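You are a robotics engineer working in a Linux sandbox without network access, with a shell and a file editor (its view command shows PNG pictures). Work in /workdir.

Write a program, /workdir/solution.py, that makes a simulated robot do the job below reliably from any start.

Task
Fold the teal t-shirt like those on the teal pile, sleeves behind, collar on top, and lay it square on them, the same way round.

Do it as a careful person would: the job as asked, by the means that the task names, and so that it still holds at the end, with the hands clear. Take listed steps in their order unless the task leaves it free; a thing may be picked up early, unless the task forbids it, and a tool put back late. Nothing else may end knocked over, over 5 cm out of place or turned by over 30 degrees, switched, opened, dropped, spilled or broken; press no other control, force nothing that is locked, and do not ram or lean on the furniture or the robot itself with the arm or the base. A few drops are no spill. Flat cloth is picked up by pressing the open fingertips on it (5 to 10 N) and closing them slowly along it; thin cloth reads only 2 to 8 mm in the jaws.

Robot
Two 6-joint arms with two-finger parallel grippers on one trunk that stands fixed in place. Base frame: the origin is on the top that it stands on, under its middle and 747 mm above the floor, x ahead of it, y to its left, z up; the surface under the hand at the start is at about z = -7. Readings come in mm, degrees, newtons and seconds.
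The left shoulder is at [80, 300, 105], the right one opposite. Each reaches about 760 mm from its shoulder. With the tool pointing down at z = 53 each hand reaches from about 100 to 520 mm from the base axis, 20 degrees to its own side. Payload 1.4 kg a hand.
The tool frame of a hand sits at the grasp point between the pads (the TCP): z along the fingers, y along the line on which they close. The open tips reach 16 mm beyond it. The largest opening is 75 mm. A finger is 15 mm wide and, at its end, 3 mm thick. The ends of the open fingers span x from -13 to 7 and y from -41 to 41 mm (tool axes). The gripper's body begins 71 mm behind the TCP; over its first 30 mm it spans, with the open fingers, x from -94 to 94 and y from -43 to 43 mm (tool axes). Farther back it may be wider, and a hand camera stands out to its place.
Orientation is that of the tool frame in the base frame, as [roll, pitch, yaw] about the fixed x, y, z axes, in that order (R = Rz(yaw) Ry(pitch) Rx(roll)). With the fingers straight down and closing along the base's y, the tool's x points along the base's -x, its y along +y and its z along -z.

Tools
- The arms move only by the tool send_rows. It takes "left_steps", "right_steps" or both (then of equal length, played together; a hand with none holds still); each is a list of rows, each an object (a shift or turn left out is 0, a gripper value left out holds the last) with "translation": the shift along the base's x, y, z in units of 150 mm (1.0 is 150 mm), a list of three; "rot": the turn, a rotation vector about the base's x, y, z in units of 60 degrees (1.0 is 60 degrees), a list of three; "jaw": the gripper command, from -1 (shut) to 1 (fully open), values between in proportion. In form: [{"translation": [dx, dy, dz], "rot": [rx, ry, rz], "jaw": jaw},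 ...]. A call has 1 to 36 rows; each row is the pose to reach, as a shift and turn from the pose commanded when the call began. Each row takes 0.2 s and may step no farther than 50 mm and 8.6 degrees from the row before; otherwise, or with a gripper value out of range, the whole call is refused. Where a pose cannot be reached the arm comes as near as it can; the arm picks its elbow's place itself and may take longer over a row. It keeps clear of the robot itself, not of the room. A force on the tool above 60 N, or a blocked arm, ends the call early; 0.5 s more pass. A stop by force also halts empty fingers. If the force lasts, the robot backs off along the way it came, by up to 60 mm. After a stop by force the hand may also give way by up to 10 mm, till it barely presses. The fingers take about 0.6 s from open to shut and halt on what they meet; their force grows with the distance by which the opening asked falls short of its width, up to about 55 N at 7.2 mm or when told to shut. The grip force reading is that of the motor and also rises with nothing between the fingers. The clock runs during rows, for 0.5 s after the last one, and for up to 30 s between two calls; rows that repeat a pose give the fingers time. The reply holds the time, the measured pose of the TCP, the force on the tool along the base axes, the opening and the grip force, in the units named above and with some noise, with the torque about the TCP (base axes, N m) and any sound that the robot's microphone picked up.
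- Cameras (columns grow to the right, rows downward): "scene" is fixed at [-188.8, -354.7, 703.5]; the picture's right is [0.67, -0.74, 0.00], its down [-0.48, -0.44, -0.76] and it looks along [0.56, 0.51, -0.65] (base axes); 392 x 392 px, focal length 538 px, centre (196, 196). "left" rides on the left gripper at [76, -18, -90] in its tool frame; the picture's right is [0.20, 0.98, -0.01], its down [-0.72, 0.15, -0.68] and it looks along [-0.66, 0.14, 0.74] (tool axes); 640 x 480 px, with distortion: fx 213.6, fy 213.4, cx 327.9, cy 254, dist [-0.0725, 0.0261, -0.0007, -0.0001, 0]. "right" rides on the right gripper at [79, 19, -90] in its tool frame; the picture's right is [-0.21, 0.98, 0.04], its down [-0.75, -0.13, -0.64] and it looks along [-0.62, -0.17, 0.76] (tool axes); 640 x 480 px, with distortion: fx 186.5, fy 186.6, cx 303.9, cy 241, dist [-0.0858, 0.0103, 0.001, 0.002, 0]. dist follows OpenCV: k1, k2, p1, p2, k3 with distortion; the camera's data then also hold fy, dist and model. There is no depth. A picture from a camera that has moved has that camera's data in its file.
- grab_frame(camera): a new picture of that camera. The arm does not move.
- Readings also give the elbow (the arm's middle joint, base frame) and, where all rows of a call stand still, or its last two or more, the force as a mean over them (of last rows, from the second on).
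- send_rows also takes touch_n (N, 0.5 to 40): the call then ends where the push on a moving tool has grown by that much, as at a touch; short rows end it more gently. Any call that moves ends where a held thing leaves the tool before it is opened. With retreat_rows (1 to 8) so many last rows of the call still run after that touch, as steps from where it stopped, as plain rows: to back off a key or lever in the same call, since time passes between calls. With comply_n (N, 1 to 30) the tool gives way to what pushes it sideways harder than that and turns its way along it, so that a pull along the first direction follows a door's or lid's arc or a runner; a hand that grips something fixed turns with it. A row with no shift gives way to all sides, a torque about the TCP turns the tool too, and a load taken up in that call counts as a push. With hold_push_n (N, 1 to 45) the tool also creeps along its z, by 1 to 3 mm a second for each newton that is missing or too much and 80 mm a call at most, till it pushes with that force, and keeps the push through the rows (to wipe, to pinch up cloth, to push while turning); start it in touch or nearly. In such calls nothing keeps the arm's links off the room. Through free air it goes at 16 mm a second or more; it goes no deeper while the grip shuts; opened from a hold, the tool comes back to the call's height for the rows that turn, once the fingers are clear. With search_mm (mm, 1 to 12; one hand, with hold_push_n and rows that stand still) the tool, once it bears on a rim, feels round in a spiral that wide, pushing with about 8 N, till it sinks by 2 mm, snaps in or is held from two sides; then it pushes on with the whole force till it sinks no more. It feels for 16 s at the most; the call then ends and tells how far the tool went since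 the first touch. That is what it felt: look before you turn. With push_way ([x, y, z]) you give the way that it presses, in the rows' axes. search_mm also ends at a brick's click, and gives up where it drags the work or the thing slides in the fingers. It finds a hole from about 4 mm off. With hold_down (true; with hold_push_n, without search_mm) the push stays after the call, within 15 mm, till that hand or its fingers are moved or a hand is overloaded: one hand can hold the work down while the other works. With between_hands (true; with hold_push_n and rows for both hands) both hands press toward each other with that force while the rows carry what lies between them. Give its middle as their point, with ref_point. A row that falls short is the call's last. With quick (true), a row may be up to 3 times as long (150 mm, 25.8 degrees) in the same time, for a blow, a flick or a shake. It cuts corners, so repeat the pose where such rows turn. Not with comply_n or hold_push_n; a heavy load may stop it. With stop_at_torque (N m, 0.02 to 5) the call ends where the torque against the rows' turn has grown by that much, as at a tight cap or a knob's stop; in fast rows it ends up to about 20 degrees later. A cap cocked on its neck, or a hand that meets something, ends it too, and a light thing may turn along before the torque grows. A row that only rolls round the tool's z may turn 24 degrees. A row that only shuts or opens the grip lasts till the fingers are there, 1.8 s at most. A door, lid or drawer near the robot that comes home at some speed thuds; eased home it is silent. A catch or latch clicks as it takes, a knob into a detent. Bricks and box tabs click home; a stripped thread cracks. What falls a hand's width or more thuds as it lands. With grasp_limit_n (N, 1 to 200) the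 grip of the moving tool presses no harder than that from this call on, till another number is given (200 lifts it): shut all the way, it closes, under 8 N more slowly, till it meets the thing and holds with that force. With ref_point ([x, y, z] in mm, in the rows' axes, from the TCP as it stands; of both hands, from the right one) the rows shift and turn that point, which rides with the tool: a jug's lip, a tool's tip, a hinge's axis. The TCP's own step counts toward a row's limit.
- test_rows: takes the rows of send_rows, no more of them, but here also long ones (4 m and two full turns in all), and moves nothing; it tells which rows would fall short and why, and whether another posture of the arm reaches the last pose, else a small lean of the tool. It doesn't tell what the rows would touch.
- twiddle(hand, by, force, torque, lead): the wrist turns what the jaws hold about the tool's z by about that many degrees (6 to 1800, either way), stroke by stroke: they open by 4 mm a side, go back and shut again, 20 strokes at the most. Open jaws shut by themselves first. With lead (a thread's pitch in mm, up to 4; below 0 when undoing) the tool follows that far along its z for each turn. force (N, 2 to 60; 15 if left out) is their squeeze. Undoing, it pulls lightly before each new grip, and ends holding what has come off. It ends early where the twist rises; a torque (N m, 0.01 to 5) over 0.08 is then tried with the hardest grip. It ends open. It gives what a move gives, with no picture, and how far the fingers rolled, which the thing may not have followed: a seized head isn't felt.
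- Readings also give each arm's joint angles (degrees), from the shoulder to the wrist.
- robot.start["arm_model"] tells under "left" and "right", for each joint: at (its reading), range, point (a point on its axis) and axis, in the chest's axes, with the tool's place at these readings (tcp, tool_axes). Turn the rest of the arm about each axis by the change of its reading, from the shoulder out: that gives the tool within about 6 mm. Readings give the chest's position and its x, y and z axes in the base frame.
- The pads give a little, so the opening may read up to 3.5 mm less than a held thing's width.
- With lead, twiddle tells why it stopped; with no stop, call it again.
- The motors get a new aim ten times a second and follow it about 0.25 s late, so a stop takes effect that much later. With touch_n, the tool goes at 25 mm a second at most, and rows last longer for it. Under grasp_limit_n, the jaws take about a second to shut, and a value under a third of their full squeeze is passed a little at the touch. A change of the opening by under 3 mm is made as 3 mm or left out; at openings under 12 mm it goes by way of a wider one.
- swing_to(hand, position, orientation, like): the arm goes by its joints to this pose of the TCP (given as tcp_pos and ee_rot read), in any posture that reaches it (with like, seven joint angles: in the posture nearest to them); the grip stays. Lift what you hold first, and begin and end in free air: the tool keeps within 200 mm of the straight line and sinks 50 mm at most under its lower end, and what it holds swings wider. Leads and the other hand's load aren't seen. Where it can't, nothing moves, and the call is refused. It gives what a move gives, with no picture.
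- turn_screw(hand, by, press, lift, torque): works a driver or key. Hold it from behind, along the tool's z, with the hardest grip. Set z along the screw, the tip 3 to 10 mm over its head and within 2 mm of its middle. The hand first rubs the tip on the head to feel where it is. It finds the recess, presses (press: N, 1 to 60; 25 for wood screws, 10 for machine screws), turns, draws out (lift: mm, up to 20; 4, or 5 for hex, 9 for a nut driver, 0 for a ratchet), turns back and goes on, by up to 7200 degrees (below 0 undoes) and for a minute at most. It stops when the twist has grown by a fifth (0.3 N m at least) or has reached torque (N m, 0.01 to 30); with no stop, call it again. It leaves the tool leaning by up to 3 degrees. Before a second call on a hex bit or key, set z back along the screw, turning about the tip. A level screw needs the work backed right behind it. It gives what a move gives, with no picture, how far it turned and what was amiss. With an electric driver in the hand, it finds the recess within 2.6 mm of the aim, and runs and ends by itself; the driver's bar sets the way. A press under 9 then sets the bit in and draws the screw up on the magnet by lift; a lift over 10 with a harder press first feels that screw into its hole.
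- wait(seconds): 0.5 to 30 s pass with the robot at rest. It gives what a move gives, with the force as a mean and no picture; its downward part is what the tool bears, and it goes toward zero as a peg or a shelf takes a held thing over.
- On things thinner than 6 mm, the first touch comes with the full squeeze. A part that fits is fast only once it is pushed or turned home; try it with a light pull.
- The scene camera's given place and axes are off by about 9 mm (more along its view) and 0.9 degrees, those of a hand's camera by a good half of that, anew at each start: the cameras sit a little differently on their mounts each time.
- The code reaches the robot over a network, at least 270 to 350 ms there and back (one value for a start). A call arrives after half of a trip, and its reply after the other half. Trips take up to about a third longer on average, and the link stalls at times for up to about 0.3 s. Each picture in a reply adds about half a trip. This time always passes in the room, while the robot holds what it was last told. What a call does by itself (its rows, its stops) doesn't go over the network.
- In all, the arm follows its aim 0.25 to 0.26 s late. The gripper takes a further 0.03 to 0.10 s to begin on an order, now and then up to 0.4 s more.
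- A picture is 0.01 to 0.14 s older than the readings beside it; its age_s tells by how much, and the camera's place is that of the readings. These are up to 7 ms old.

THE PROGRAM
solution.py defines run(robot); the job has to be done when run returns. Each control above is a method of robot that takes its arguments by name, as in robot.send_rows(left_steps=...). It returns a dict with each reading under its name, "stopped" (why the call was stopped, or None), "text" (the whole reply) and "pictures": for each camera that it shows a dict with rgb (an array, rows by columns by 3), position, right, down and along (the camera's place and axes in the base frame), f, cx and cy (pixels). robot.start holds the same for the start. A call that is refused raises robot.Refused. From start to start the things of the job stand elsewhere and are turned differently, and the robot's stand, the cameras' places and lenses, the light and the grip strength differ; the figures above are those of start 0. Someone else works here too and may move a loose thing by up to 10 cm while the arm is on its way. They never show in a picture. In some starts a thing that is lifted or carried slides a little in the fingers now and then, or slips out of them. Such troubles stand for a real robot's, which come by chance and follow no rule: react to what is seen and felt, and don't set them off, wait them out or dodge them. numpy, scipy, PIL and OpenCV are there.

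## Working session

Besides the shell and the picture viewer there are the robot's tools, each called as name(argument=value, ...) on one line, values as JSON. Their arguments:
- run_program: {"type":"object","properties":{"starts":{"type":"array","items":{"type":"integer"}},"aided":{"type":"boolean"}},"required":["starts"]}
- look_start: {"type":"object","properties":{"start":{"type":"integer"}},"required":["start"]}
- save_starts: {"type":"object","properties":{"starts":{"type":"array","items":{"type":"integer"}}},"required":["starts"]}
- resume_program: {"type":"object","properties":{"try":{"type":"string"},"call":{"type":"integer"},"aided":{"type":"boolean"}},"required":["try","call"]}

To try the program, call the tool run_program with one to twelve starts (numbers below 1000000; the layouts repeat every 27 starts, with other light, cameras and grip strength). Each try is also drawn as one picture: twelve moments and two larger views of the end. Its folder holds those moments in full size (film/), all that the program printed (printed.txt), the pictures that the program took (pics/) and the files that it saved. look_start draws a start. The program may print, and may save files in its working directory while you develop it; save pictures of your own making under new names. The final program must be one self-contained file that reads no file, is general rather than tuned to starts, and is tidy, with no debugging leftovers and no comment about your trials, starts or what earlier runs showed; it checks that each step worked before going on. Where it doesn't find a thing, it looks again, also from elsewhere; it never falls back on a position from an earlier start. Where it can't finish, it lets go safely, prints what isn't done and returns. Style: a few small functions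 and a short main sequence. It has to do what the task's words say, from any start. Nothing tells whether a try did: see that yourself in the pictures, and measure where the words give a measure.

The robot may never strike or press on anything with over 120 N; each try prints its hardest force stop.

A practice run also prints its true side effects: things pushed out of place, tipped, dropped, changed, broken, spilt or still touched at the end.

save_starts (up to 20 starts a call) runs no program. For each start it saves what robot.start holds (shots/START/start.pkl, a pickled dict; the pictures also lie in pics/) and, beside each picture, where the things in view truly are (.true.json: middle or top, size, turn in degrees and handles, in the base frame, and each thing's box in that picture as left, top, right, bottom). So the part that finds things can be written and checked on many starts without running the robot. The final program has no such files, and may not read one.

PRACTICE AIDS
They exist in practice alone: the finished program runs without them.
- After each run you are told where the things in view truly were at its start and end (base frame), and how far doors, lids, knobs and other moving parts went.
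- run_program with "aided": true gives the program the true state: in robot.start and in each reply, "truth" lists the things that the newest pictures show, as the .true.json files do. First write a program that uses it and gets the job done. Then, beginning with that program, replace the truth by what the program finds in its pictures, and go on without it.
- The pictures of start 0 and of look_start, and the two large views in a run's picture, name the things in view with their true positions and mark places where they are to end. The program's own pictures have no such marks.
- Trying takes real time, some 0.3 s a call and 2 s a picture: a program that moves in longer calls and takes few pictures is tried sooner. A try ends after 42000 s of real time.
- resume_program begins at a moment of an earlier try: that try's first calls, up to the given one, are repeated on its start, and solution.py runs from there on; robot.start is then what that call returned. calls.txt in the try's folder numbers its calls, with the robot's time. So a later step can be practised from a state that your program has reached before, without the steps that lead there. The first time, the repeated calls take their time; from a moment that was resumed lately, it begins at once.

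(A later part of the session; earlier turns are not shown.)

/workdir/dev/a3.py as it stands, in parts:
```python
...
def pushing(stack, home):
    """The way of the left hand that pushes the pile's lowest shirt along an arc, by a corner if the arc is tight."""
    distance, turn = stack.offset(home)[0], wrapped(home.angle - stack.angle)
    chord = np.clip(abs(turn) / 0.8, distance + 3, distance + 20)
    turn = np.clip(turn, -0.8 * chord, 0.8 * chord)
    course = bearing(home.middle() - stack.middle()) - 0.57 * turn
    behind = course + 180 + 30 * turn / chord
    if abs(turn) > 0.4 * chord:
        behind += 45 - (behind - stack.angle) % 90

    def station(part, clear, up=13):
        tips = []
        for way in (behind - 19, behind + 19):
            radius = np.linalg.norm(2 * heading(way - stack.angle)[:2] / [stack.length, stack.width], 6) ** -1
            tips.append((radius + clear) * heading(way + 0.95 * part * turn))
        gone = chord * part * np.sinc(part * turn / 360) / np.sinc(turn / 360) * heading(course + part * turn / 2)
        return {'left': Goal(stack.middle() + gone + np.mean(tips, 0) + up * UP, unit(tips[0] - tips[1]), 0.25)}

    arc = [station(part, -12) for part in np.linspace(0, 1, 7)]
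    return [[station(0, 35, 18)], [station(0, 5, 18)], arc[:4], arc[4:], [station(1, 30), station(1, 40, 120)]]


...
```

resume_program(try="044_start3011", call=111, aided=true)

```text
start 3011: the program ran to its end; ended at 291 s after 8 calls; force stops 0; side effects: none; picture: runs/047_start3011/film.png
truly, at the start (base frame, mm): teal t-shirt middle [357.0, 45.0, -5.0], its own corners (two of the hem, then the upper outer ends) [[615.0, -77.0, -6.0], [555.0, 251.0, -5.0], [199.0, 272.0, -5.0], [291.0, -224.0, -5.0]], the middle of its top edge [158.0, 8.0, -6.0], 100% lying open; folded teal t-shirt middle [386.0, 462.0, 23.0]; folded teal t-shirt middle [394.0, 459.0, 3.0]
truly, at the end (base frame, mm): teal t-shirt middle [381.0, 461.0, 32.0], its own corners (two of the hem, then the upper outer ends) [[305.0, 411.0, 28.0], [287.0, 446.0, 25.0], [367.0, 406.0, 34.0], [342.0, 479.0, 22.0]], the middle of its top edge [276.0, 424.0, 32.0], 29% lying open; folded teal t-shirt middle [374.0, 463.0, 15.0]; folded teal t-shirt middle [383.0, 463.0, 0.0]
```

```bash
cd /workdir; cat runs/047_start3011/log.txt; ls runs/047_start3011 runs/047_start3011/film
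```

```text
go dQ [ 0.7 -0.4  0.4 -0.4  0.8  1.6] tip (399,55,49) aim (402,59,48) z (3,12,-99) y (97,25,6) F [-8.6, 6.9, -2.8] [0.07, -0.06, 0.06]
go dQ [ 0.2  0.2 -0.5 -0.4 -0.4  0.8] tip (402,54,29) aim (402,59,29) z (-0,14,-99) y (97,25,3) F [-9.7, 8.6, -1.4] [0.01, -0.08, 0.04]
go dQ [ 0.2  1.1  0.4 -0.3 -0.7 -0.8] tip (390,85,3) aim (394,86,13) z (-8,24,-97) y (97,24,-2) F [8.2, -9.9, 0.8] [-0.04, 0.04, 0.05]
go dQ [-0.5 -1.1  0.4  0.7  0.5  0. ] tip (325,244,13) aim (327,239,8) z (4,25,-97) y (99,-15,0) F [4.3, -3.9, -1.0] [-0.03, 0.09, 0.08]
go dQ [-0.3 -0.4  0.5 -0.2 -0.6 -0.9] tip (326,389,7) aim (327,390,8) z (11,27,-96) y (91,-42,-1) F [-4.3, -2.2, 1.0] [-0.09, 0.07, 0.03]
go dQ [-0.2 -0.1 -0.6 -1.5  0.2  0.7] tip (311,348,120) aim (303,347,115) z (17,21,-96) y (86,-50,4) F [0.5, 2.2, -2.7] [0.01, -0.03, -0.05]
go dQ [-0.1  1.6 -2.5  2.7  0.3 -1.7] tip (382,265,218) aim (381,263,216) z (26,-80,-54) y (-94,-8,-34) F [-5.6, -4.4, -3.7] [0.16, -0.06, -0.08]
runs/047_start3011:
calls.txt
film
film.png
log.txt
pics
printed.txt
solution.py

runs/047_start3011/film:
00_260s.png
01_260s.png
02_260s.png
03_276s.png
04_276s.png
05_276s.png
06_276s.png
07_276s.png
08_276s.png
09_291s.png
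10_291s.png
11_291s.png
```

View /workdir/runs/047_start3011/film.png

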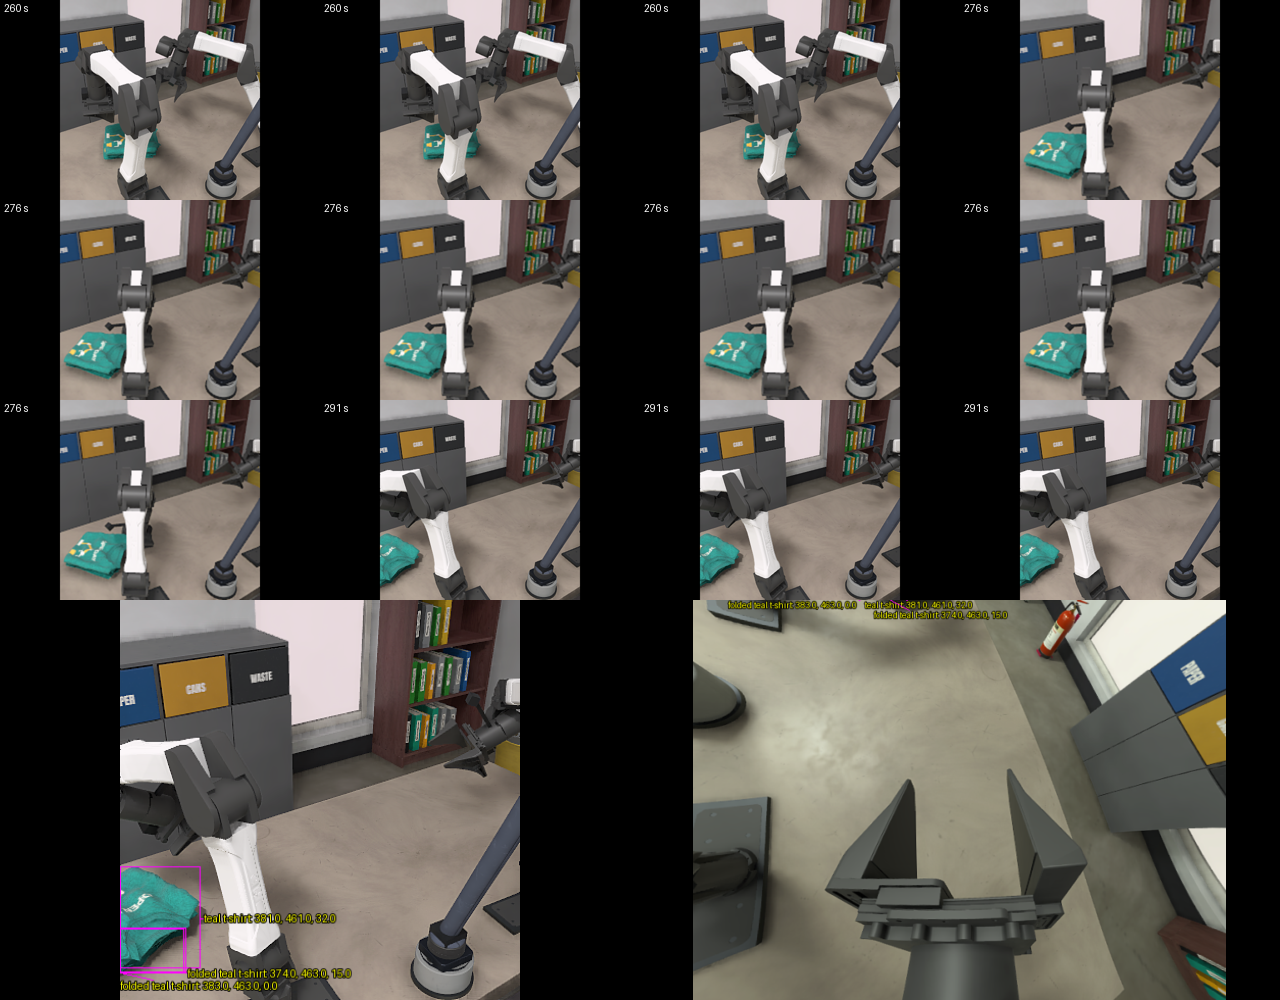

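```bash
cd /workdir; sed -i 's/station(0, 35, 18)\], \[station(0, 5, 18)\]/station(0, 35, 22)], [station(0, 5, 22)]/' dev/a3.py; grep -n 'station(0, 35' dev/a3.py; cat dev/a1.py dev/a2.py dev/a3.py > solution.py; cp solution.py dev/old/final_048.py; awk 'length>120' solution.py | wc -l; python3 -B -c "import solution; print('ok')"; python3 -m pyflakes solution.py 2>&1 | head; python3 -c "
for n in (568903,677815,754957,935706,296450,997202,319368,423206,413426,47610,318107,580717,312552,247292,908141,527172,216612,591385): print(n,n%27)"; cat dev/v9.py; cat dev/v10.py
```

```text
84:    return [[station(0, 35, 22)], [station(0, 5, 22)], arc[:4], arc[4:], [station(1, 30), station(1, 40, 120)]]
0
ok
python3.13: No module named pyflakes
568903 13
677815 7
754957 10
935706 21
296450 17
997202 11
319368 12
423206 8
413426 2
47610 9
318107 20
580717 1
312552 0
247292 26
908141 23
527172 24
216612 18
591385 4
"""crops of the last three left-hand pictures of each try of a run (no log needed)"""
exec(open('/workdir/dev/nl.py').read())
ims=[]
only=sys.argv[2:]
for d in sorted(glob.glob(f'/workdir/runs/{int(sys.argv[1]):03d}_start*')):
    if only and d.split('start')[-1] not in only: continue
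    for f in sorted(glob.glob(d+'/pics/*_left.png'),key=lambda f:int(os.path.basename(f).split('_')[0]))[-3:]:
        rgb=cv2.imread(f)[...,::-1]; m=(colours_of(rgb)>.5).astype(np.uint8); n,lab,st,c=cv2.connectedComponentsWithStats(m)
        k=1+st[1:,4].argmax(); x,y,w,h,_=st[k]; r=max(w,h)/2+12; s=210/(2*r)
        A=np.array([[s,0,105-s*(x+w/2)],[0,s,105-s*(y+h/2)]]); im=cv2.warpAffine(rgb,A,(210,210),flags=cv2.INTER_CUBIC)
        ims.append(label((255*(im/255)**.75).astype(np.uint8),d.split('start')[-1]))
grid(ims,6)
"""crops of the last n left-hand pictures of some tries: RUN n starts"""
exec(open('/workdir/dev/nl.py').read())
ims=[]; n=int(sys.argv[2]); S=1260//min(n,6)
for i in sys.argv[3:]:
    d=f'/workdir/runs/{int(sys.argv[1]):03d}_start{i}'
    for f in sorted(glob.glob(d+'/pics/*_left.png'),key=lambda f:int(os.path.basename(f).split('_')[0]))[-n:]:
        rgb=cv2.imread(f)[...,::-1]; m=(colours_of(rgb)>.5).astype(np.uint8); _,lab,st,c=cv2.connectedComponentsWithStats(m)
        k=1+st[1:,4].argmax(); x,y,w,h,_=st[k]; r=max(w,h)/2+12; s=S/(2*r)
        A=np.array([[s,0,S/2-s*(x+w/2)],[0,s,S/2-s*(y+h/2)]]); im=cv2.warpAffine(rgb,A,(S,S),flags=cv2.INTER_CUBIC)
        ims.append(label((255*(im/255)**.75).astype(np.uint8),i+' '+os.path.basename(f)[:3]))
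grid(ims,min(n,6))
```

run_program(starts=[568903,677815,754957,935706,296450,997202,319368,423206,413426,540302,351203,812800])

```text
start 568903: the program ran to its end; ended at 315 s after 124 calls; force stops 0; side effects: none; picture: runs/048_start568903/film.png
truly, at the start (base frame, mm): teal t-shirt middle [301.0, -10.0, 1.0], its own corners (two of the hem, then the upper outer ends) [[543.0, -157.0, 0.0], [515.0, 175.0, 0.0], [187.0, 121.0, 10.0], [200.0, -266.0, 0.0]], the middle of its top edge [103.0, -18.0, 0.0], 100% lying open; folded teal t-shirt middle [395.0, 347.0, 28.0]; folded teal t-shirt middle [401.0, 341.0, 8.0]
truly, at the end (base frame, mm): teal t-shirt middle [411.0, 338.0, 38.0], its own corners (two of the hem, then the upper outer ends) [[327.0, 354.0, 30.0], [309.0, 356.0, 31.0], [396.0, 275.0, 40.0], [380.0, 385.0, 28.0]], the middle of its top edge [299.0, 352.0, 34.0], 27% lying open; folded teal t-shirt middle [408.0, 340.0, 19.0]; folded teal t-shirt middle [414.0, 335.0, 5.0]

start 677815: the program ran to its end; ended at 323 s after 126 calls; force stops 0; side effects: none; picture: runs/048_start677815/film.png
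truly, at the start (base frame, mm): teal t-shirt middle [301.0, -50.0, 2.0], its own corners (two of the hem, then the upper outer ends) [[524.0, -228.0, 1.0], [541.0, 105.0, 2.0], [199.0, 208.0, 2.0], [174.0, -296.0, 2.0]], the middle of its top edge [99.0, -39.0, 1.0], 100% lying open; folded teal t-shirt middle [398.0, 363.0, 29.0]; folded teal t-shirt middle [405.0, 359.0, 9.0]
truly, at the end (base frame, mm): teal t-shirt middle [415.0, 358.0, 40.0], its own corners (two of the hem, then the upper outer ends) [[342.0, 339.0, 32.0], [333.0, 329.0, 36.0], [412.0, 298.0, 39.0], [380.0, 389.0, 28.0]], the middle of its top edge [302.0, 337.0, 38.0], 28% lying open; folded teal t-shirt middle [403.0, 362.0, 21.0]; folded teal t-shirt middle [410.0, 360.0, 6.0]

start 754957: the program ran to its end; ended at 316 s after 125 calls; force stops 0; side effects: none; picture: runs/048_start754957/film.png
truly, at the start (base frame, mm): teal t-shirt middle [323.0, -27.0, -1.0], its own corners (two of the hem, then the upper outer ends) [[576.0, -159.0, -1.0], [529.0, 171.0, -1.0], [174.0, 207.0, 0.0], [247.0, -292.0, -1.0]], the middle of its top edge [123.0, -56.0, -1.0], 100% lying open; folded teal t-shirt middle [394.0, 439.0, 27.0]; folded teal t-shirt middle [398.0, 432.0, 7.0]
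truly, at the end (base frame, mm): teal t-shirt middle [411.0, 446.0, 37.0], its own corners (two of the hem, then the upper outer ends) [[315.0, 443.0, 35.0], [304.0, 463.0, 36.0], [393.0, 388.0, 37.0], [383.0, 489.0, 27.0]], the middle of its top edge [307.0, 465.0, 42.0], 27% lying open; folded teal t-shirt middle [408.0, 448.0, 19.0]; folded teal t-shirt middle [415.0, 444.0, 4.0]

start 935706: the program ran to its end; ended at 280 s after 109 calls; force stops 0; side effects: none; picture: runs/048_start935706/film.png
truly, at the start (base frame, mm): teal t-shirt middle [289.0, -34.0, -4.0], its own corners (two of the hem, then the upper outer ends) [[548.0, -155.0, -5.0], [487.0, 172.0, -4.0], [131.0, 193.0, -4.0], [223.0, -303.0, -4.0]], the middle of its top edge [90.0, -71.0, -5.0], 100% lying open; folded teal t-shirt middle [378.0, 401.0, 23.0]; folded teal t-shirt middle [386.0, 398.0, 3.0]
truly, at the end (base frame, mm): teal t-shirt middle [386.0, 398.0, 35.0], its own corners (two of the hem, then the upper outer ends) [[307.0, 400.0, 24.0], [280.0, 426.0, 35.0], [370.0, 338.0, 33.0], [366.0, 435.0, 23.0]], the middle of its top edge [278.0, 379.0, 35.0], 27% lying open; folded teal t-shirt middle [375.0, 401.0, 15.0]; folded teal t-shirt middle [384.0, 398.0, 1.0]

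start 296450: the program ran to its end; ended at 360 s after 155 calls; force stops 0; side effects: none; picture: runs/048_start296450/film.png
truly, at the start (base frame, mm): teal t-shirt middle [301.0, -37.0, 0.0], its own corners (two of the hem, then the upper outer ends) [[526.0, -213.0, -1.0], [540.0, 120.0, 0.0], [197.0, 219.0, 0.0], [177.0, -285.0, 0.0]], the middle of its top edge [99.0, -29.0, -1.0], 100% lying open; folded teal t-shirt middle [463.0, 273.0, 27.0]; folded teal t-shirt middle [469.0, 267.0, 7.0]
truly, at the end (base frame, mm): teal t-shirt middle [454.0, 268.0, 38.0], its own corners (two of the hem, then the upper outer ends) [[367.0, 270.0, 32.0], [332.0, 275.0, 32.0], [440.0, 207.0, 37.0], [448.0, 307.0, 27.0]], the middle of its top edge [344.0, 271.0, 44.0], 27% lying open; folded teal t-shirt middle [449.0, 276.0, 20.0]; folded teal t-shirt middle [458.0, 272.0, 5.0]

start 997202: the program ran to its end; ended at 350 s after 140 calls; force stops 0; side effects: none; picture: runs/048_start997202/film.png
truly, at the start (base frame, mm): teal t-shirt middle [323.0, -125.0, 1.0], its own corners (two of the hem, then the upper outer ends) [[561.0, -282.0, 0.0], [548.0, 51.0, 1.0], [200.0, 123.0, 1.0], [218.0, -381.0, 1.0]], the middle of its top edge [121.0, -132.0, 0.0], 100% lying open; folded teal t-shirt middle [418.0, 244.0, 28.0]; folded teal t-shirt middle [425.0, 239.0, 8.0]
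truly, at the end (base frame, mm): teal t-shirt middle [438.0, 238.0, 40.0], its own corners (two of the hem, then the upper outer ends) [[356.0, 233.0, 29.0], [340.0, 206.0, 34.0], [444.0, 175.0, 39.0], [415.0, 260.0, 28.0]], the middle of its top edge [335.0, 196.0, 47.0], 24% lying open; folded teal t-shirt middle [430.0, 234.0, 20.0]; folded teal t-shirt middle [438.0, 234.0, 6.0]

start 319368: the program ran to its end; ended at 287 s after 111 calls; force stops 0; side effects: none; picture: runs/048_start319368/film.png
truly, at the start (base frame, mm): teal t-shirt middle [345.0, -71.0, -2.0], its own corners (two of the hem, then the upper outer ends) [[583.0, -222.0, -4.0], [567.0, 111.0, -3.0], [193.0, 133.0, -4.0], [239.0, -321.0, -3.0]], the middle of its top edge [149.0, -70.0, -4.0], 99% lying open; folded teal t-shirt middle [397.0, 334.0, 25.0]; folded teal t-shirt middle [404.0, 330.0, 5.0]
truly, at the end (base frame, mm): teal t-shirt middle [400.0, 350.0, 34.0], its own corners (two of the hem, then the upper outer ends) [[328.0, 327.0, 26.0], [291.0, 322.0, 31.0], [385.0, 283.0, 38.0], [378.0, 395.0, 24.0]], the middle of its top edge [296.0, 305.0, 37.0], 27% lying open; folded teal t-shirt middle [386.0, 349.0, 17.0]; folded teal t-shirt middle [394.0, 347.0, 2.0]

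start 423206: the program ran to its end; ended at 272 s after 109 calls; force stops 0; side effects: none; picture: runs/048_start423206/film.png
truly, at the start (base frame, mm): teal t-shirt middle [317.0, 21.0, -4.0], its own corners (two of the hem, then the upper outer ends) [[573.0, -106.0, -5.0], [518.0, 223.0, -4.0], [163.0, 251.0, -3.0], [245.0, -247.0, -3.0]], the middle of its top edge [117.0, -12.0, -5.0], 100% lying open; folded teal t-shirt middle [429.0, 405.0, 24.0]; folded teal t-shirt middle [435.0, 399.0, 4.0]
truly, at the end (base frame, mm): teal t-shirt middle [418.0, 412.0, 35.0], its own corners (two of the hem, then the upper outer ends) [[333.0, 402.0, 29.0], [310.0, 406.0, 28.0], [404.0, 353.0, 40.0], [389.0, 442.0, 23.0]], the middle of its top edge [311.0, 396.0, 37.0], 28% lying open; folded teal t-shirt middle [409.0, 414.0, 15.0]; folded teal t-shirt middle [417.0, 410.0, 1.0]

start 413426: the program ran to its end; ended at 313 s after 125 calls; force stops 0; side effects: none; picture: runs/048_start413426/film.png
truly, at the start (base frame, mm): teal t-shirt middle [339.0, -9.0, -6.0], its own corners (two of the hem, then the upper outer ends) [[562.0, -186.0, -6.0], [579.0, 146.0, -6.0], [237.0, 249.0, -5.0], [212.0, -255.0, -5.0]], the middle of its top edge [137.0, 1.0, -6.0], 100% lying open; folded teal t-shirt middle [423.0, 336.0, 22.0]; folded teal t-shirt middle [429.0, 329.0, 2.0]
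truly, at the end (base frame, mm): teal t-shirt middle [445.0, 325.0, 34.0], its own corners (two of the hem, then the upper outer ends) [[356.0, 333.0, 25.0], [348.0, 331.0, 28.0], [425.0, 274.0, 36.0], [414.0, 366.0, 21.0]], the middle of its top edge [331.0, 339.0, 34.0], 26% lying open; folded teal t-shirt middle [433.0, 330.0, 14.0]; folded teal t-shirt middle [440.0, 325.0, -1.0]

start 540302: the program ran to its end; ended at 281 s after 109 calls; force stops 0; side effects: none; picture: runs/048_start540302/film.png
truly, at the start (base frame, mm): teal t-shirt middle [296.0, 12.0, 1.0], its own corners (two of the hem, then the upper outer ends) [[388.0, -260.0, 0.0], [364.0, 16.0, 14.0], [365.0, 281.0, -1.0], [59.0, -120.0, 0.0]], the middle of its top edge [142.0, 134.0, 0.0], 96% lying open; folded teal t-shirt middle [593.0, 213.0, 28.0]; folded teal t-shirt middle [593.0, 205.0, 8.0]
truly, at the end (base frame, mm): teal t-shirt middle [610.0, 200.0, 37.0], its own corners (two of the hem, then the upper outer ends) [[510.0, 277.0, 30.0], [552.0, 265.0, 31.0], [553.0, 180.0, 27.0], [631.0, 259.0, 38.0]], the middle of its top edge [545.0, 288.0, 38.0], 27% lying open; folded teal t-shirt middle [611.0, 201.0, 19.0]; folded teal t-shirt middle [614.0, 192.0, 5.0]

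start 351203: the program ran to its end; ended at 317 s after 126 calls; force stops 0; side effects: none; picture: runs/048_start351203/film.png
truly, at the start (base frame, mm): teal t-shirt middle [357.0, 45.0, -5.0], its own corners (two of the hem, then the upper outer ends) [[615.0, -77.0, -6.0], [555.0, 251.0, -5.0], [199.0, 272.0, -5.0], [291.0, -224.0, -5.0]], the middle of its top edge [158.0, 8.0, -6.0], 100% lying open; folded teal t-shirt middle [386.0, 462.0, 23.0]; folded teal t-shirt middle [394.0, 459.0, 3.0]
truly, at the end (base frame, mm): teal t-shirt middle [398.0, 461.0, 32.0], its own corners (two of the hem, then the upper outer ends) [[325.0, 410.0, 25.0], [285.0, 435.0, 31.0], [401.0, 404.0, 31.0], [360.0, 474.0, 23.0]], the middle of its top edge [294.0, 417.0, 34.0], 30% lying open; folded teal t-shirt middle [388.0, 463.0, 14.0]; folded teal t-shirt middle [396.0, 463.0, 0.0]

start 812800: the program ran to its end; ended at 282 s after 108 calls; force stops 0; side effects: none; picture: runs/048_start812800/film.png
truly, at the start (base frame, mm): teal t-shirt middle [327.0, -19.0, 0.0], its own corners (two of the hem, then the upper outer ends) [[558.0, -187.0, 0.0], [560.0, 146.0, 0.0], [214.0, 234.0, 1.0], [211.0, -270.0, 1.0]], the middle of its top edge [125.0, -18.0, 0.0], 100% lying open; folded teal t-shirt middle [375.0, 420.0, 28.0]; folded teal t-shirt middle [372.0, 412.0, 8.0]
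truly, at the end (base frame, mm): teal t-shirt middle [370.0, 423.0, 38.0], its own corners (two of the hem, then the upper outer ends) [[299.0, 508.0, 32.0], [318.0, 498.0, 31.0], [311.0, 409.0, 28.0], [398.0, 480.0, 40.0]], the middle of its top edge [311.0, 518.0, 39.0], 28% lying open; folded teal t-shirt middle [368.0, 429.0, 21.0]; folded teal t-shirt middle [366.0, 424.0, 6.0]
```

```bash
cd /workdir; for d in runs/048_*; do echo "$d: $(cat $d/printed.txt)"; done; cd dev; OMP_NUM_THREADS=1 python v9.py 48
```

```text
runs/048_start296450: 
runs/048_start319368: 
runs/048_start351203: 
runs/048_start413426: 
runs/048_start423206: 
runs/048_start540302: 
runs/048_start568903: 
runs/048_start677815: 
runs/048_start754957: 
runs/048_start812800: 
runs/048_start935706: 
runs/048_start997202: 
```

View /workdir/dev/m.png

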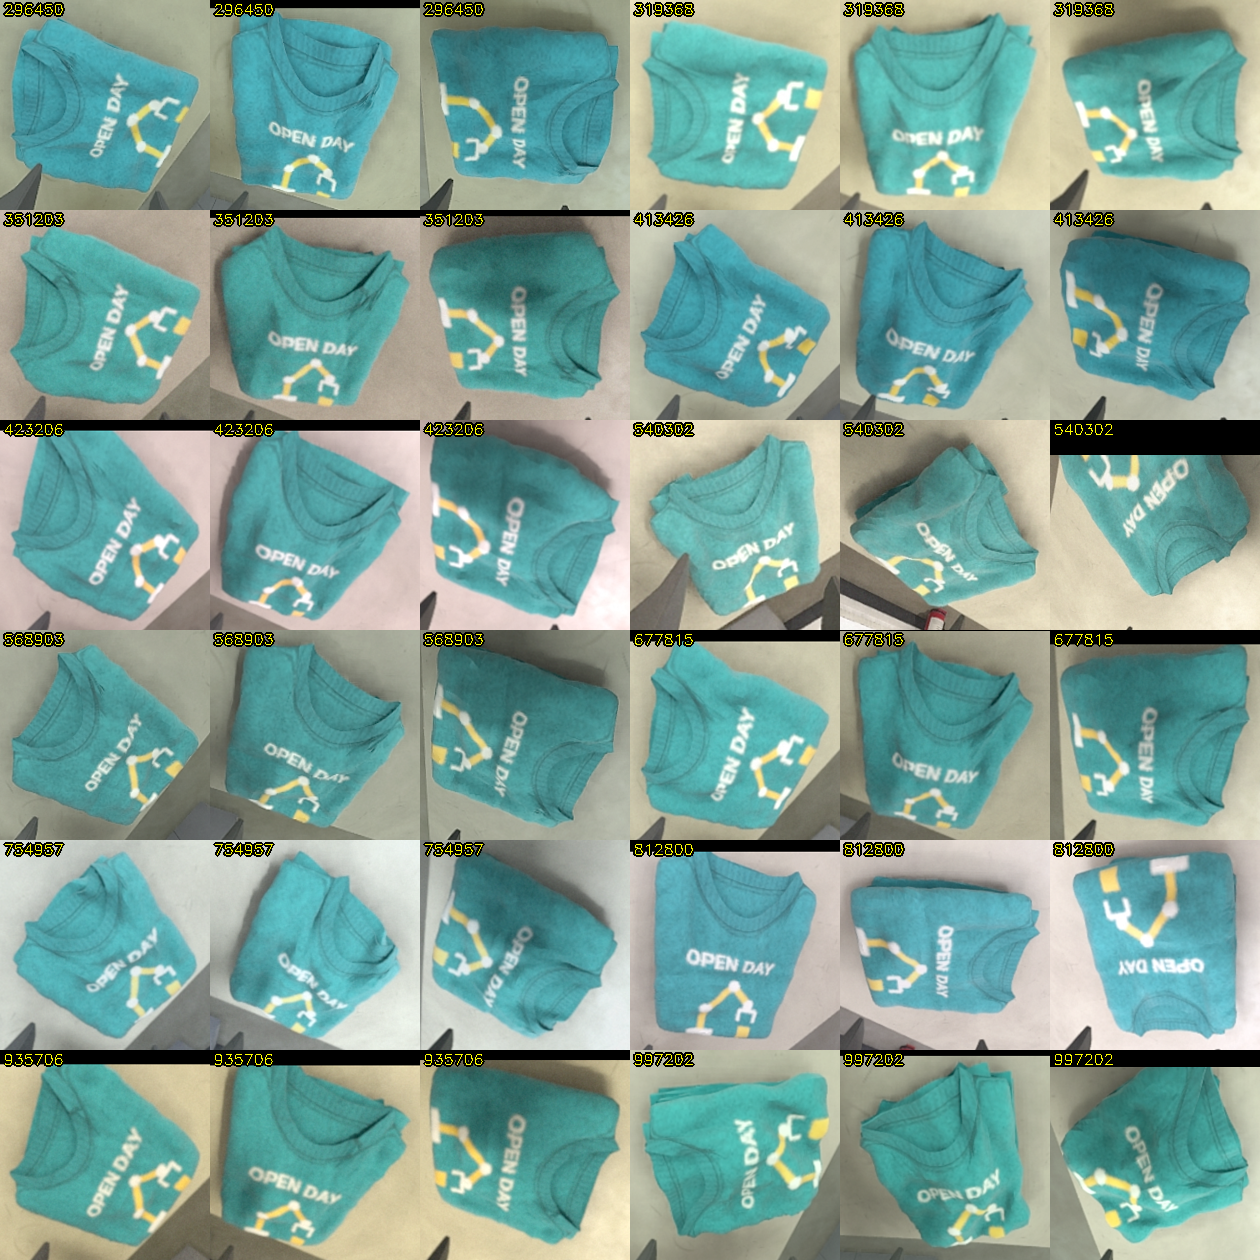

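```bash
cd /workdir/dev; OMP_NUM_THREADS=1 python v10.py 48 6 997202 754957 296450 540302 413426
```

```text
(no output)
```

View /workdir/dev/m.png

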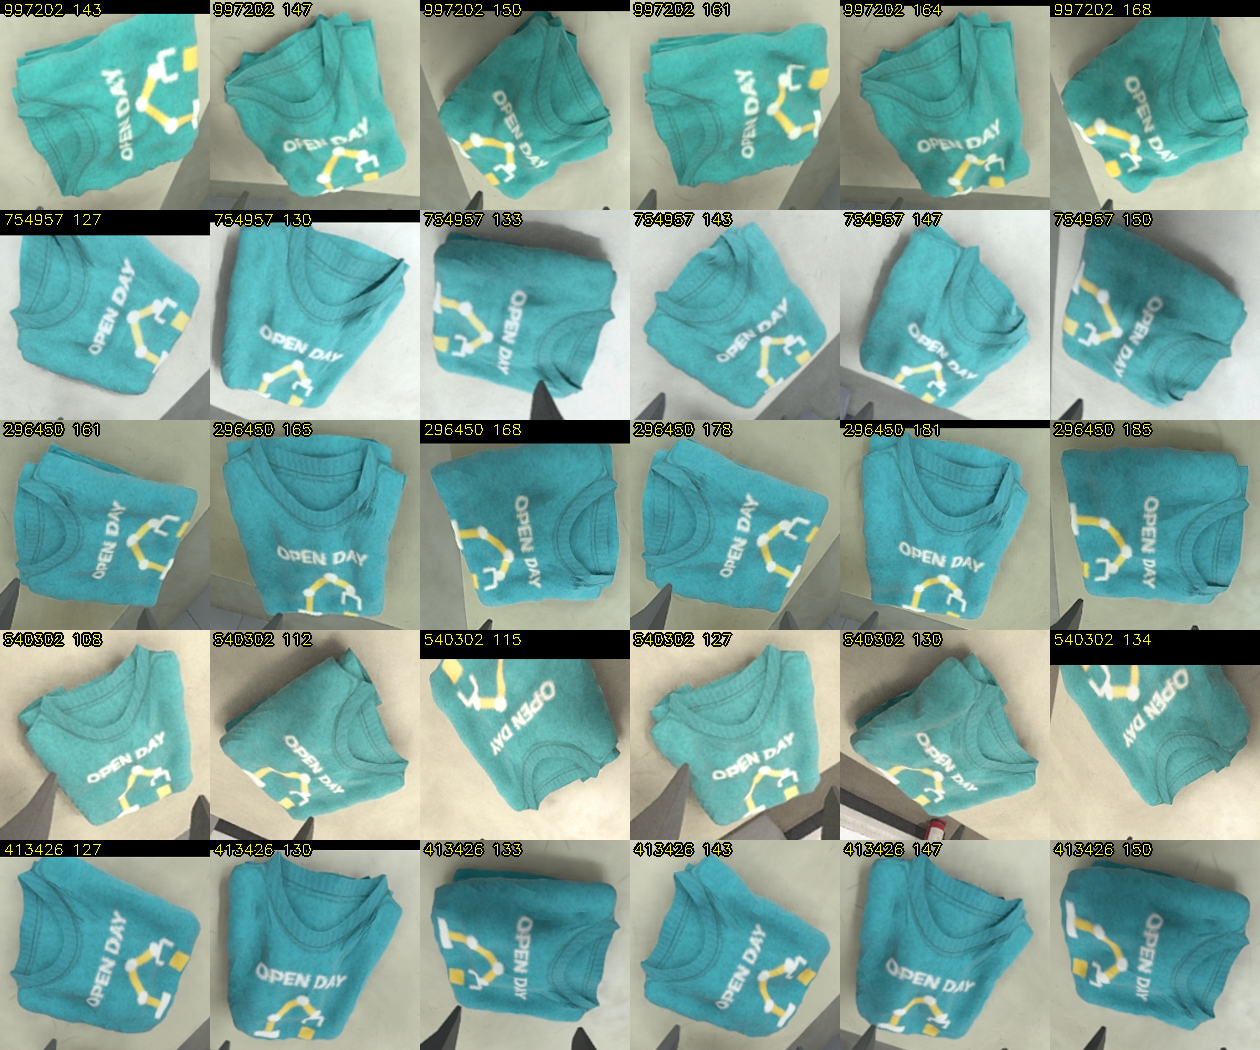

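View /workdir/runs/048_start997202/film.png

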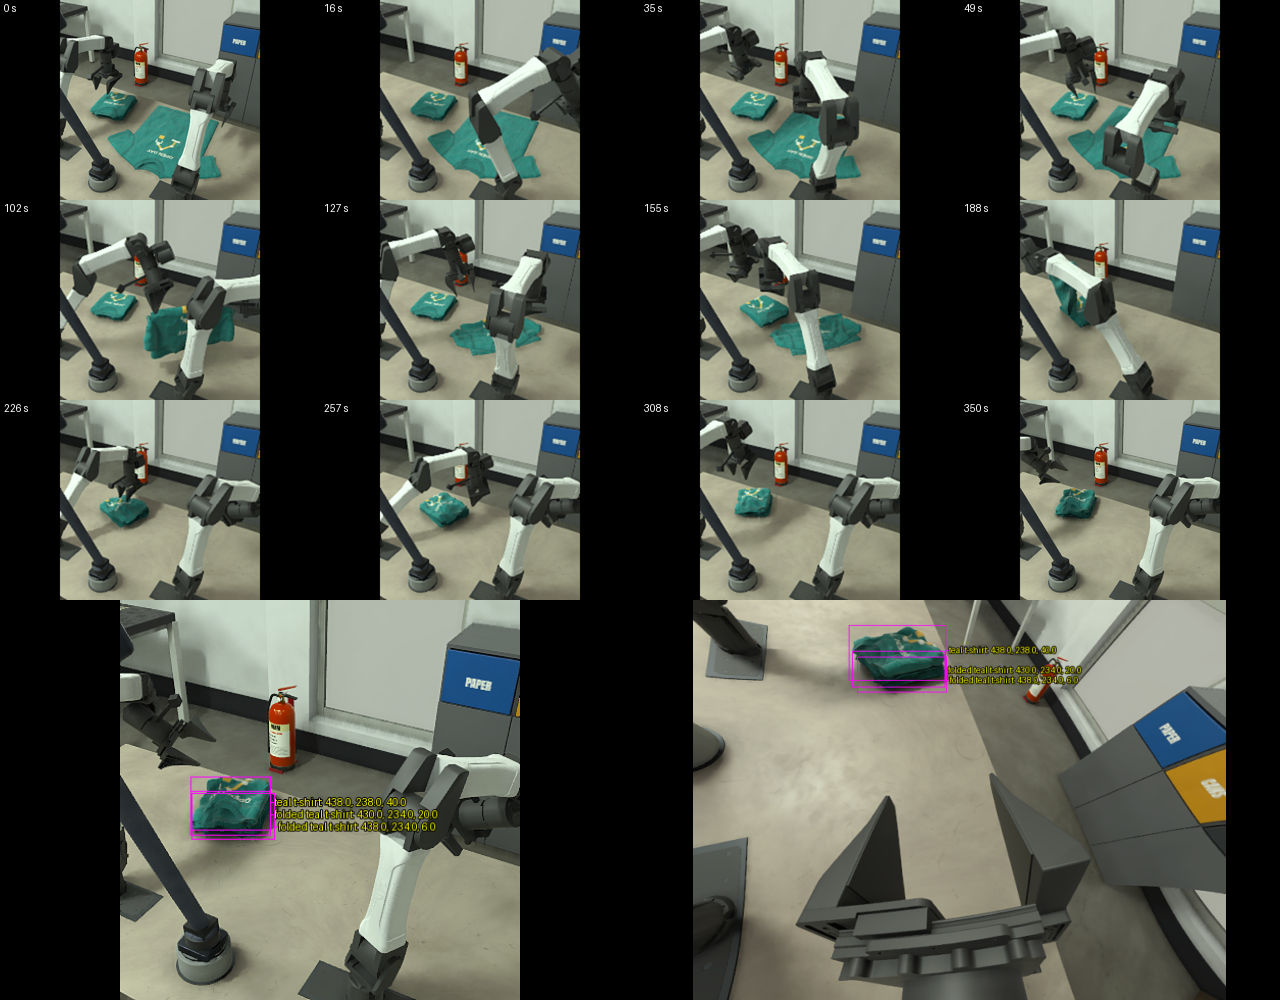

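```bash
cd /workdir; cmp solution.py dev/old/final_048.py; python3 -c "
for n in (47610,318107,580717,312552,247292,908141,527172,216612,591385,27*17021+16,27*24517+6,27*8101+22): print(n,n%27,end='; ')"
```

```text
47610 9; 318107 20; 580717 1; 312552 0; 247292 26; 908141 23; 527172 24; 216612 18; 591385 4; 459583 16; 661965 6; 218749 22; 
```

run_program(starts=[47610,318107,580717,312552,247292,908141,527172,216612,591385,459583,661965,218749])

```text
start 47610: the program ran to its end; ended at 286 s after 110 calls; force stops 0; side effects: none; picture: runs/049_start47610/film.png
truly, at the start (base frame, mm): teal t-shirt middle [392.0, -12.0, -2.0], its own corners (two of the hem, then the upper outer ends) [[638.0, -156.0, -2.0], [607.0, 175.0, -2.0], [254.0, 229.0, -1.0], [301.0, -273.0, -1.0]], the middle of its top edge [190.0, -30.0, -2.0], 100% lying open; folded teal t-shirt middle [357.0, 432.0, 26.0]; folded teal t-shirt middle [366.0, 433.0, 6.0]
truly, at the end (base frame, mm): teal t-shirt middle [364.0, 432.0, 37.0], its own corners (two of the hem, then the upper outer ends) [[304.0, 397.0, 28.0], [263.0, 362.0, 32.0], [385.0, 380.0, 34.0], [330.0, 446.0, 26.0]], the middle of its top edge [289.0, 347.0, 38.0], 28% lying open; folded teal t-shirt middle [356.0, 429.0, 18.0]; folded teal t-shirt middle [364.0, 431.0, 3.0]

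start 318107: the program ran to its end; ended at 316 s after 125 calls; force stops 0; side effects: none; picture: runs/049_start318107/film.png
truly, at the start (base frame, mm): teal t-shirt middle [291.0, 18.0, -1.0], its own corners (two of the hem, then the upper outer ends) [[516.0, -157.0, -1.0], [529.0, 175.0, -1.0], [187.0, 275.0, 0.0], [166.0, -229.0, 0.0]], the middle of its top edge [88.0, 27.0, -1.0], 100% lying open; folded teal t-shirt middle [338.0, 435.0, 27.0]; folded teal t-shirt middle [344.0, 430.0, 7.0]
truly, at the end (base frame, mm): teal t-shirt middle [356.0, 433.0, 37.0], its own corners (two of the hem, then the upper outer ends) [[271.0, 419.0, 32.0], [242.0, 436.0, 32.0], [337.0, 370.0, 38.0], [331.0, 473.0, 25.0]], the middle of its top edge [243.0, 422.0, 39.0], 27% lying open; folded teal t-shirt middle [346.0, 436.0, 19.0]; folded teal t-shirt middle [353.0, 433.0, 4.0]

start 580717: the program ran to its end; ended at 328 s after 125 calls; force stops 0; side effects: none; picture: runs/049_start580717/film.png
truly, at the start (base frame, mm): teal t-shirt middle [304.0, -23.0, 1.0], its own corners (two of the hem, then the upper outer ends) [[544.0, -177.0, 1.0], [527.0, 156.0, 1.0], [177.0, 223.0, 1.0], [203.0, -280.0, 1.0]], the middle of its top edge [102.0, -33.0, 1.0], 100% lying open; folded teal t-shirt middle [391.0, 409.0, 29.0]; folded teal t-shirt middle [396.0, 403.0, 9.0]
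truly, at the end (base frame, mm): teal t-shirt middle [382.0, 409.0, 40.0], its own corners (two of the hem, then the upper outer ends) [[297.0, 421.0, 34.0], [289.0, 439.0, 33.0], [370.0, 354.0, 38.0], [335.0, 458.0, 28.0]], the middle of its top edge [277.0, 436.0, 39.0], 26% lying open; folded teal t-shirt middle [383.0, 412.0, 21.0]; folded teal t-shirt middle [388.0, 406.0, 6.0]

start 312552: the program ran to its end; ended at 317 s after 123 calls; force stops 0; side effects: none; picture: runs/049_start312552/film.png
truly, at the start (base frame, mm): teal t-shirt middle [320.0, -64.0, -5.0], its own corners (two of the hem, then the upper outer ends) [[555.0, -226.0, -6.0], [548.0, 107.0, -5.0], [201.0, 186.0, -5.0], [210.0, -318.0, -5.0]], the middle of its top edge [117.0, -68.0, -6.0], 100% lying open; folded teal t-shirt middle [379.0, 332.0, 22.0]; folded teal t-shirt middle [385.0, 326.0, 2.0]
truly, at the end (base frame, mm): teal t-shirt middle [394.0, 326.0, 33.0], its own corners (two of the hem, then the upper outer ends) [[304.0, 333.0, 25.0], [294.0, 352.0, 23.0], [370.0, 271.0, 37.0], [369.0, 364.0, 22.0]], the middle of its top edge [287.0, 334.0, 27.0], 26% lying open; folded teal t-shirt middle [393.0, 332.0, 14.0]; folded teal t-shirt middle [400.0, 327.0, 0.0]

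start 247292: the program ran to its end; ended at 286 s after 111 calls; force stops 0; side effects: none; picture: runs/049_start247292/film.png
truly, at the start (base frame, mm): teal t-shirt middle [284.0, -21.0, -1.0], its own corners (two of the hem, then the upper outer ends) [[516.0, -187.0, -2.0], [516.0, 146.0, -1.0], [170.0, 231.0, -1.0], [170.0, -274.0, -1.0]], the middle of its top edge [82.0, -21.0, -2.0], 100% lying open; folded teal t-shirt middle [408.0, 431.0, 26.0]; folded teal t-shirt middle [416.0, 434.0, 6.0]
truly, at the end (base frame, mm): teal t-shirt middle [415.0, 455.0, 36.0], its own corners (two of the hem, then the upper outer ends) [[398.0, 371.0, 31.0], [355.0, 357.0, 32.0], [458.0, 409.0, 36.0], [377.0, 456.0, 26.0]], the middle of its top edge [366.0, 351.0, 38.0], 29% lying open; folded teal t-shirt middle [404.0, 446.0, 18.0]; folded teal t-shirt middle [411.0, 452.0, 4.0]

start 908141: the program ran to its end; ended at 326 s after 125 calls; force stops 0; side effects: none; picture: runs/049_start908141/film.png
truly, at the start (base frame, mm): teal t-shirt middle [324.0, -53.0, -4.0], its own corners (two of the hem, then the upper outer ends) [[555.0, -221.0, -4.0], [556.0, 112.0, -4.0], [210.0, 199.0, -3.0], [209.0, -305.0, -4.0]], the middle of its top edge [121.0, -52.0, -4.0], 100% lying open; folded teal t-shirt middle [454.0, 400.0, 24.0]; folded teal t-shirt middle [459.0, 393.0, 4.0]
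truly, at the end (base frame, mm): teal t-shirt middle [474.0, 402.0, 37.0], its own corners (two of the hem, then the upper outer ends) [[408.0, 458.0, 24.0], [373.0, 414.0, 28.0], [453.0, 348.0, 32.0], [433.0, 422.0, 23.0]], the middle of its top edge [357.0, 408.0, 31.0], 26% lying open; folded teal t-shirt middle [462.0, 405.0, 16.0]; folded teal t-shirt middle [468.0, 400.0, 1.0]

start 527172: the program ran to its end; ended at 303 s after 124 calls; force stops 0; side effects: none; picture: runs/049_start527172/film.png
truly, at the start (base frame, mm): teal t-shirt middle [320.0, -9.0, -6.0], its own corners (two of the hem, then the upper outer ends) [[550.0, -176.0, -7.0], [551.0, 156.0, -7.0], [241.0, 192.0, -4.0], [203.0, -259.0, -7.0]], the middle of its top edge [119.0, -6.0, -7.0], 100% lying open; folded teal t-shirt middle [406.0, 356.0, 21.0]; folded teal t-shirt middle [413.0, 352.0, 1.0]
truly, at the end (base frame, mm): teal t-shirt middle [434.0, 356.0, 31.0], its own corners (two of the hem, then the upper outer ends) [[370.0, 369.0, 21.0], [334.0, 342.0, 25.0], [428.0, 303.0, 31.0], [400.0, 408.0, 24.0]], the middle of its top edge [321.0, 332.0, 27.0], 27% lying open; folded teal t-shirt middle [419.0, 353.0, 13.0]; folded teal t-shirt middle [426.0, 350.0, -2.0]

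start 216612: the program ran to its end; ended at 308 s after 125 calls; force stops 0; side effects: none; picture: runs/049_start216612/film.png
truly, at the start (base frame, mm): teal t-shirt middle [360.0, 69.0, -1.0], its own corners (two of the hem, then the upper outer ends) [[601.0, -85.0, -3.0], [578.0, 247.0, -2.0], [226.0, 306.0, -3.0], [294.0, -104.0, 13.0]], the middle of its top edge [157.0, 51.0, -3.0], 99% lying open; folded teal t-shirt middle [466.0, 358.0, 26.0]; folded teal t-shirt middle [472.0, 353.0, 6.0]
truly, at the end (base frame, mm): teal t-shirt middle [481.0, 347.0, 36.0], its own corners (two of the hem, then the upper outer ends) [[396.0, 351.0, 26.0], [369.0, 355.0, 29.0], [457.0, 281.0, 39.0], [459.0, 397.0, 25.0]], the middle of its top edge [368.0, 340.0, 32.0], 26% lying open; folded teal t-shirt middle [468.0, 351.0, 17.0]; folded teal t-shirt middle [477.0, 348.0, 3.0]

start 591385: the program ran to its end; ended at 316 s after 126 calls; force stops 0; side effects: none; picture: runs/049_start591385/film.png
truly, at the start (base frame, mm): teal t-shirt middle [314.0, -7.0, -2.0], its own corners (two of the hem, then the upper outer ends) [[561.0, -150.0, -3.0], [528.0, 181.0, -2.0], [176.0, 232.0, -2.0], [225.0, -270.0, -2.0]], the middle of its top edge [112.0, -27.0, -3.0], 100% lying open; folded teal t-shirt middle [319.0, 423.0, 25.0]; folded teal t-shirt middle [325.0, 417.0, 5.0]
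truly, at the end (base frame, mm): teal t-shirt middle [320.0, 419.0, 36.0], its own corners (two of the hem, then the upper outer ends) [[236.0, 430.0, 33.0], [220.0, 446.0, 32.0], [294.0, 361.0, 36.0], [292.0, 463.0, 26.0]], the middle of its top edge [211.0, 434.0, 39.0], 26% lying open; folded teal t-shirt middle [316.0, 423.0, 18.0]; folded teal t-shirt middle [322.0, 419.0, 3.0]

start 459583: the program ran to its end; ended at 230 s after 87 calls; force stops 0; side effects: none; picture: runs/049_start459583/film.png
truly, at the start (base frame, mm): teal t-shirt middle [482.0, -331.0, -4.0], its own corners (two of the hem, then the upper outer ends) [[746.0, -223.0, -5.0], [464.0, -47.0, -4.0], [208.0, -294.0, -3.0], [635.0, -562.0, -4.0]], the middle of its top edge [375.0, -503.0, -5.0], 100% lying open; folded teal t-shirt middle [253.0, 39.0, 23.0]; folded teal t-shirt middle [261.0, 41.0, 3.0]
truly, at the end (base frame, mm): teal t-shirt middle [263.0, 54.0, 33.0], its own corners (two of the hem, then the upper outer ends) [[198.0, 2.0, 24.0], [173.0, -26.0, 29.0], [288.0, -3.0, 35.0], [234.0, 83.0, 21.0]], the middle of its top edge [203.0, -40.0, 37.0], 27% lying open; folded teal t-shirt middle [252.0, 40.0, 16.0]; folded teal t-shirt middle [260.0, 41.0, 1.0]

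start 661965: the program ran to its end; ended at 348 s after 140 calls; force stops 0; side effects: none; picture: runs/049_start661965/film.png
truly, at the start (base frame, mm): teal t-shirt middle [316.0, 39.0, -6.0], its own corners (two of the hem, then the upper outer ends) [[586.0, -54.0, -6.0], [490.0, 265.0, -6.0], [134.0, 248.0, -5.0], [279.0, -235.0, -5.0]], the middle of its top edge [122.0, -19.0, -6.0], 100% lying open; folded teal t-shirt middle [367.0, 472.0, 22.0]; folded teal t-shirt middle [374.0, 467.0, 2.0]
truly, at the end (base frame, mm): teal t-shirt middle [353.0, 466.0, 33.0], its own corners (two of the hem, then the upper outer ends) [[257.0, 455.0, 23.0], [237.0, 470.0, 19.0], [354.0, 411.0, 39.0], [316.0, 500.0, 22.0]], the middle of its top edge [247.0, 462.0, 32.0], 28% lying open; folded teal t-shirt middle [354.0, 470.0, 14.0]; folded teal t-shirt middle [362.0, 468.0, -1.0]

start 218749: the program ran to its end; ended at 319 s after 126 calls; force stops 0; side effects: none; picture: runs/049_start218749/film.png
truly, at the start (base frame, mm): teal t-shirt middle [317.0, 49.0, -5.0], its own corners (two of the hem, then the upper outer ends) [[575.0, -73.0, -5.0], [515.0, 254.0, -5.0], [159.0, 277.0, -4.0], [249.0, -219.0, -4.0]], the middle of its top edge [117.0, 13.0, -5.0], 100% lying open; folded teal t-shirt middle [326.0, 431.0, 23.0]; folded teal t-shirt middle [332.0, 425.0, 3.0]
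truly, at the end (base frame, mm): teal t-shirt middle [324.0, 427.0, 33.0], its own corners (two of the hem, then the upper outer ends) [[221.0, 427.0, 29.0], [227.0, 441.0, 30.0], [315.0, 374.0, 33.0], [299.0, 466.0, 23.0]], the middle of its top edge [221.0, 439.0, 43.0], 27% lying open; folded teal t-shirt middle [330.0, 432.0, 15.0]; folded teal t-shirt middle [338.0, 429.0, 0.0]
```

```bash
cd /workdir; for d in runs/049_*; do echo "$d: $(cat $d/printed.txt)"; done; cd dev; OMP_NUM_THREADS=1 python v9.py 49
```

```text
runs/049_start216612: 
runs/049_start218749: 
runs/049_start247292: 
runs/049_start312552: 
runs/049_start318107: 
runs/049_start459583: 
runs/049_start47610: 
runs/049_start527172: 
runs/049_start580717: 
runs/049_start591385: 
runs/049_start661965: 
runs/049_start908141: 
```

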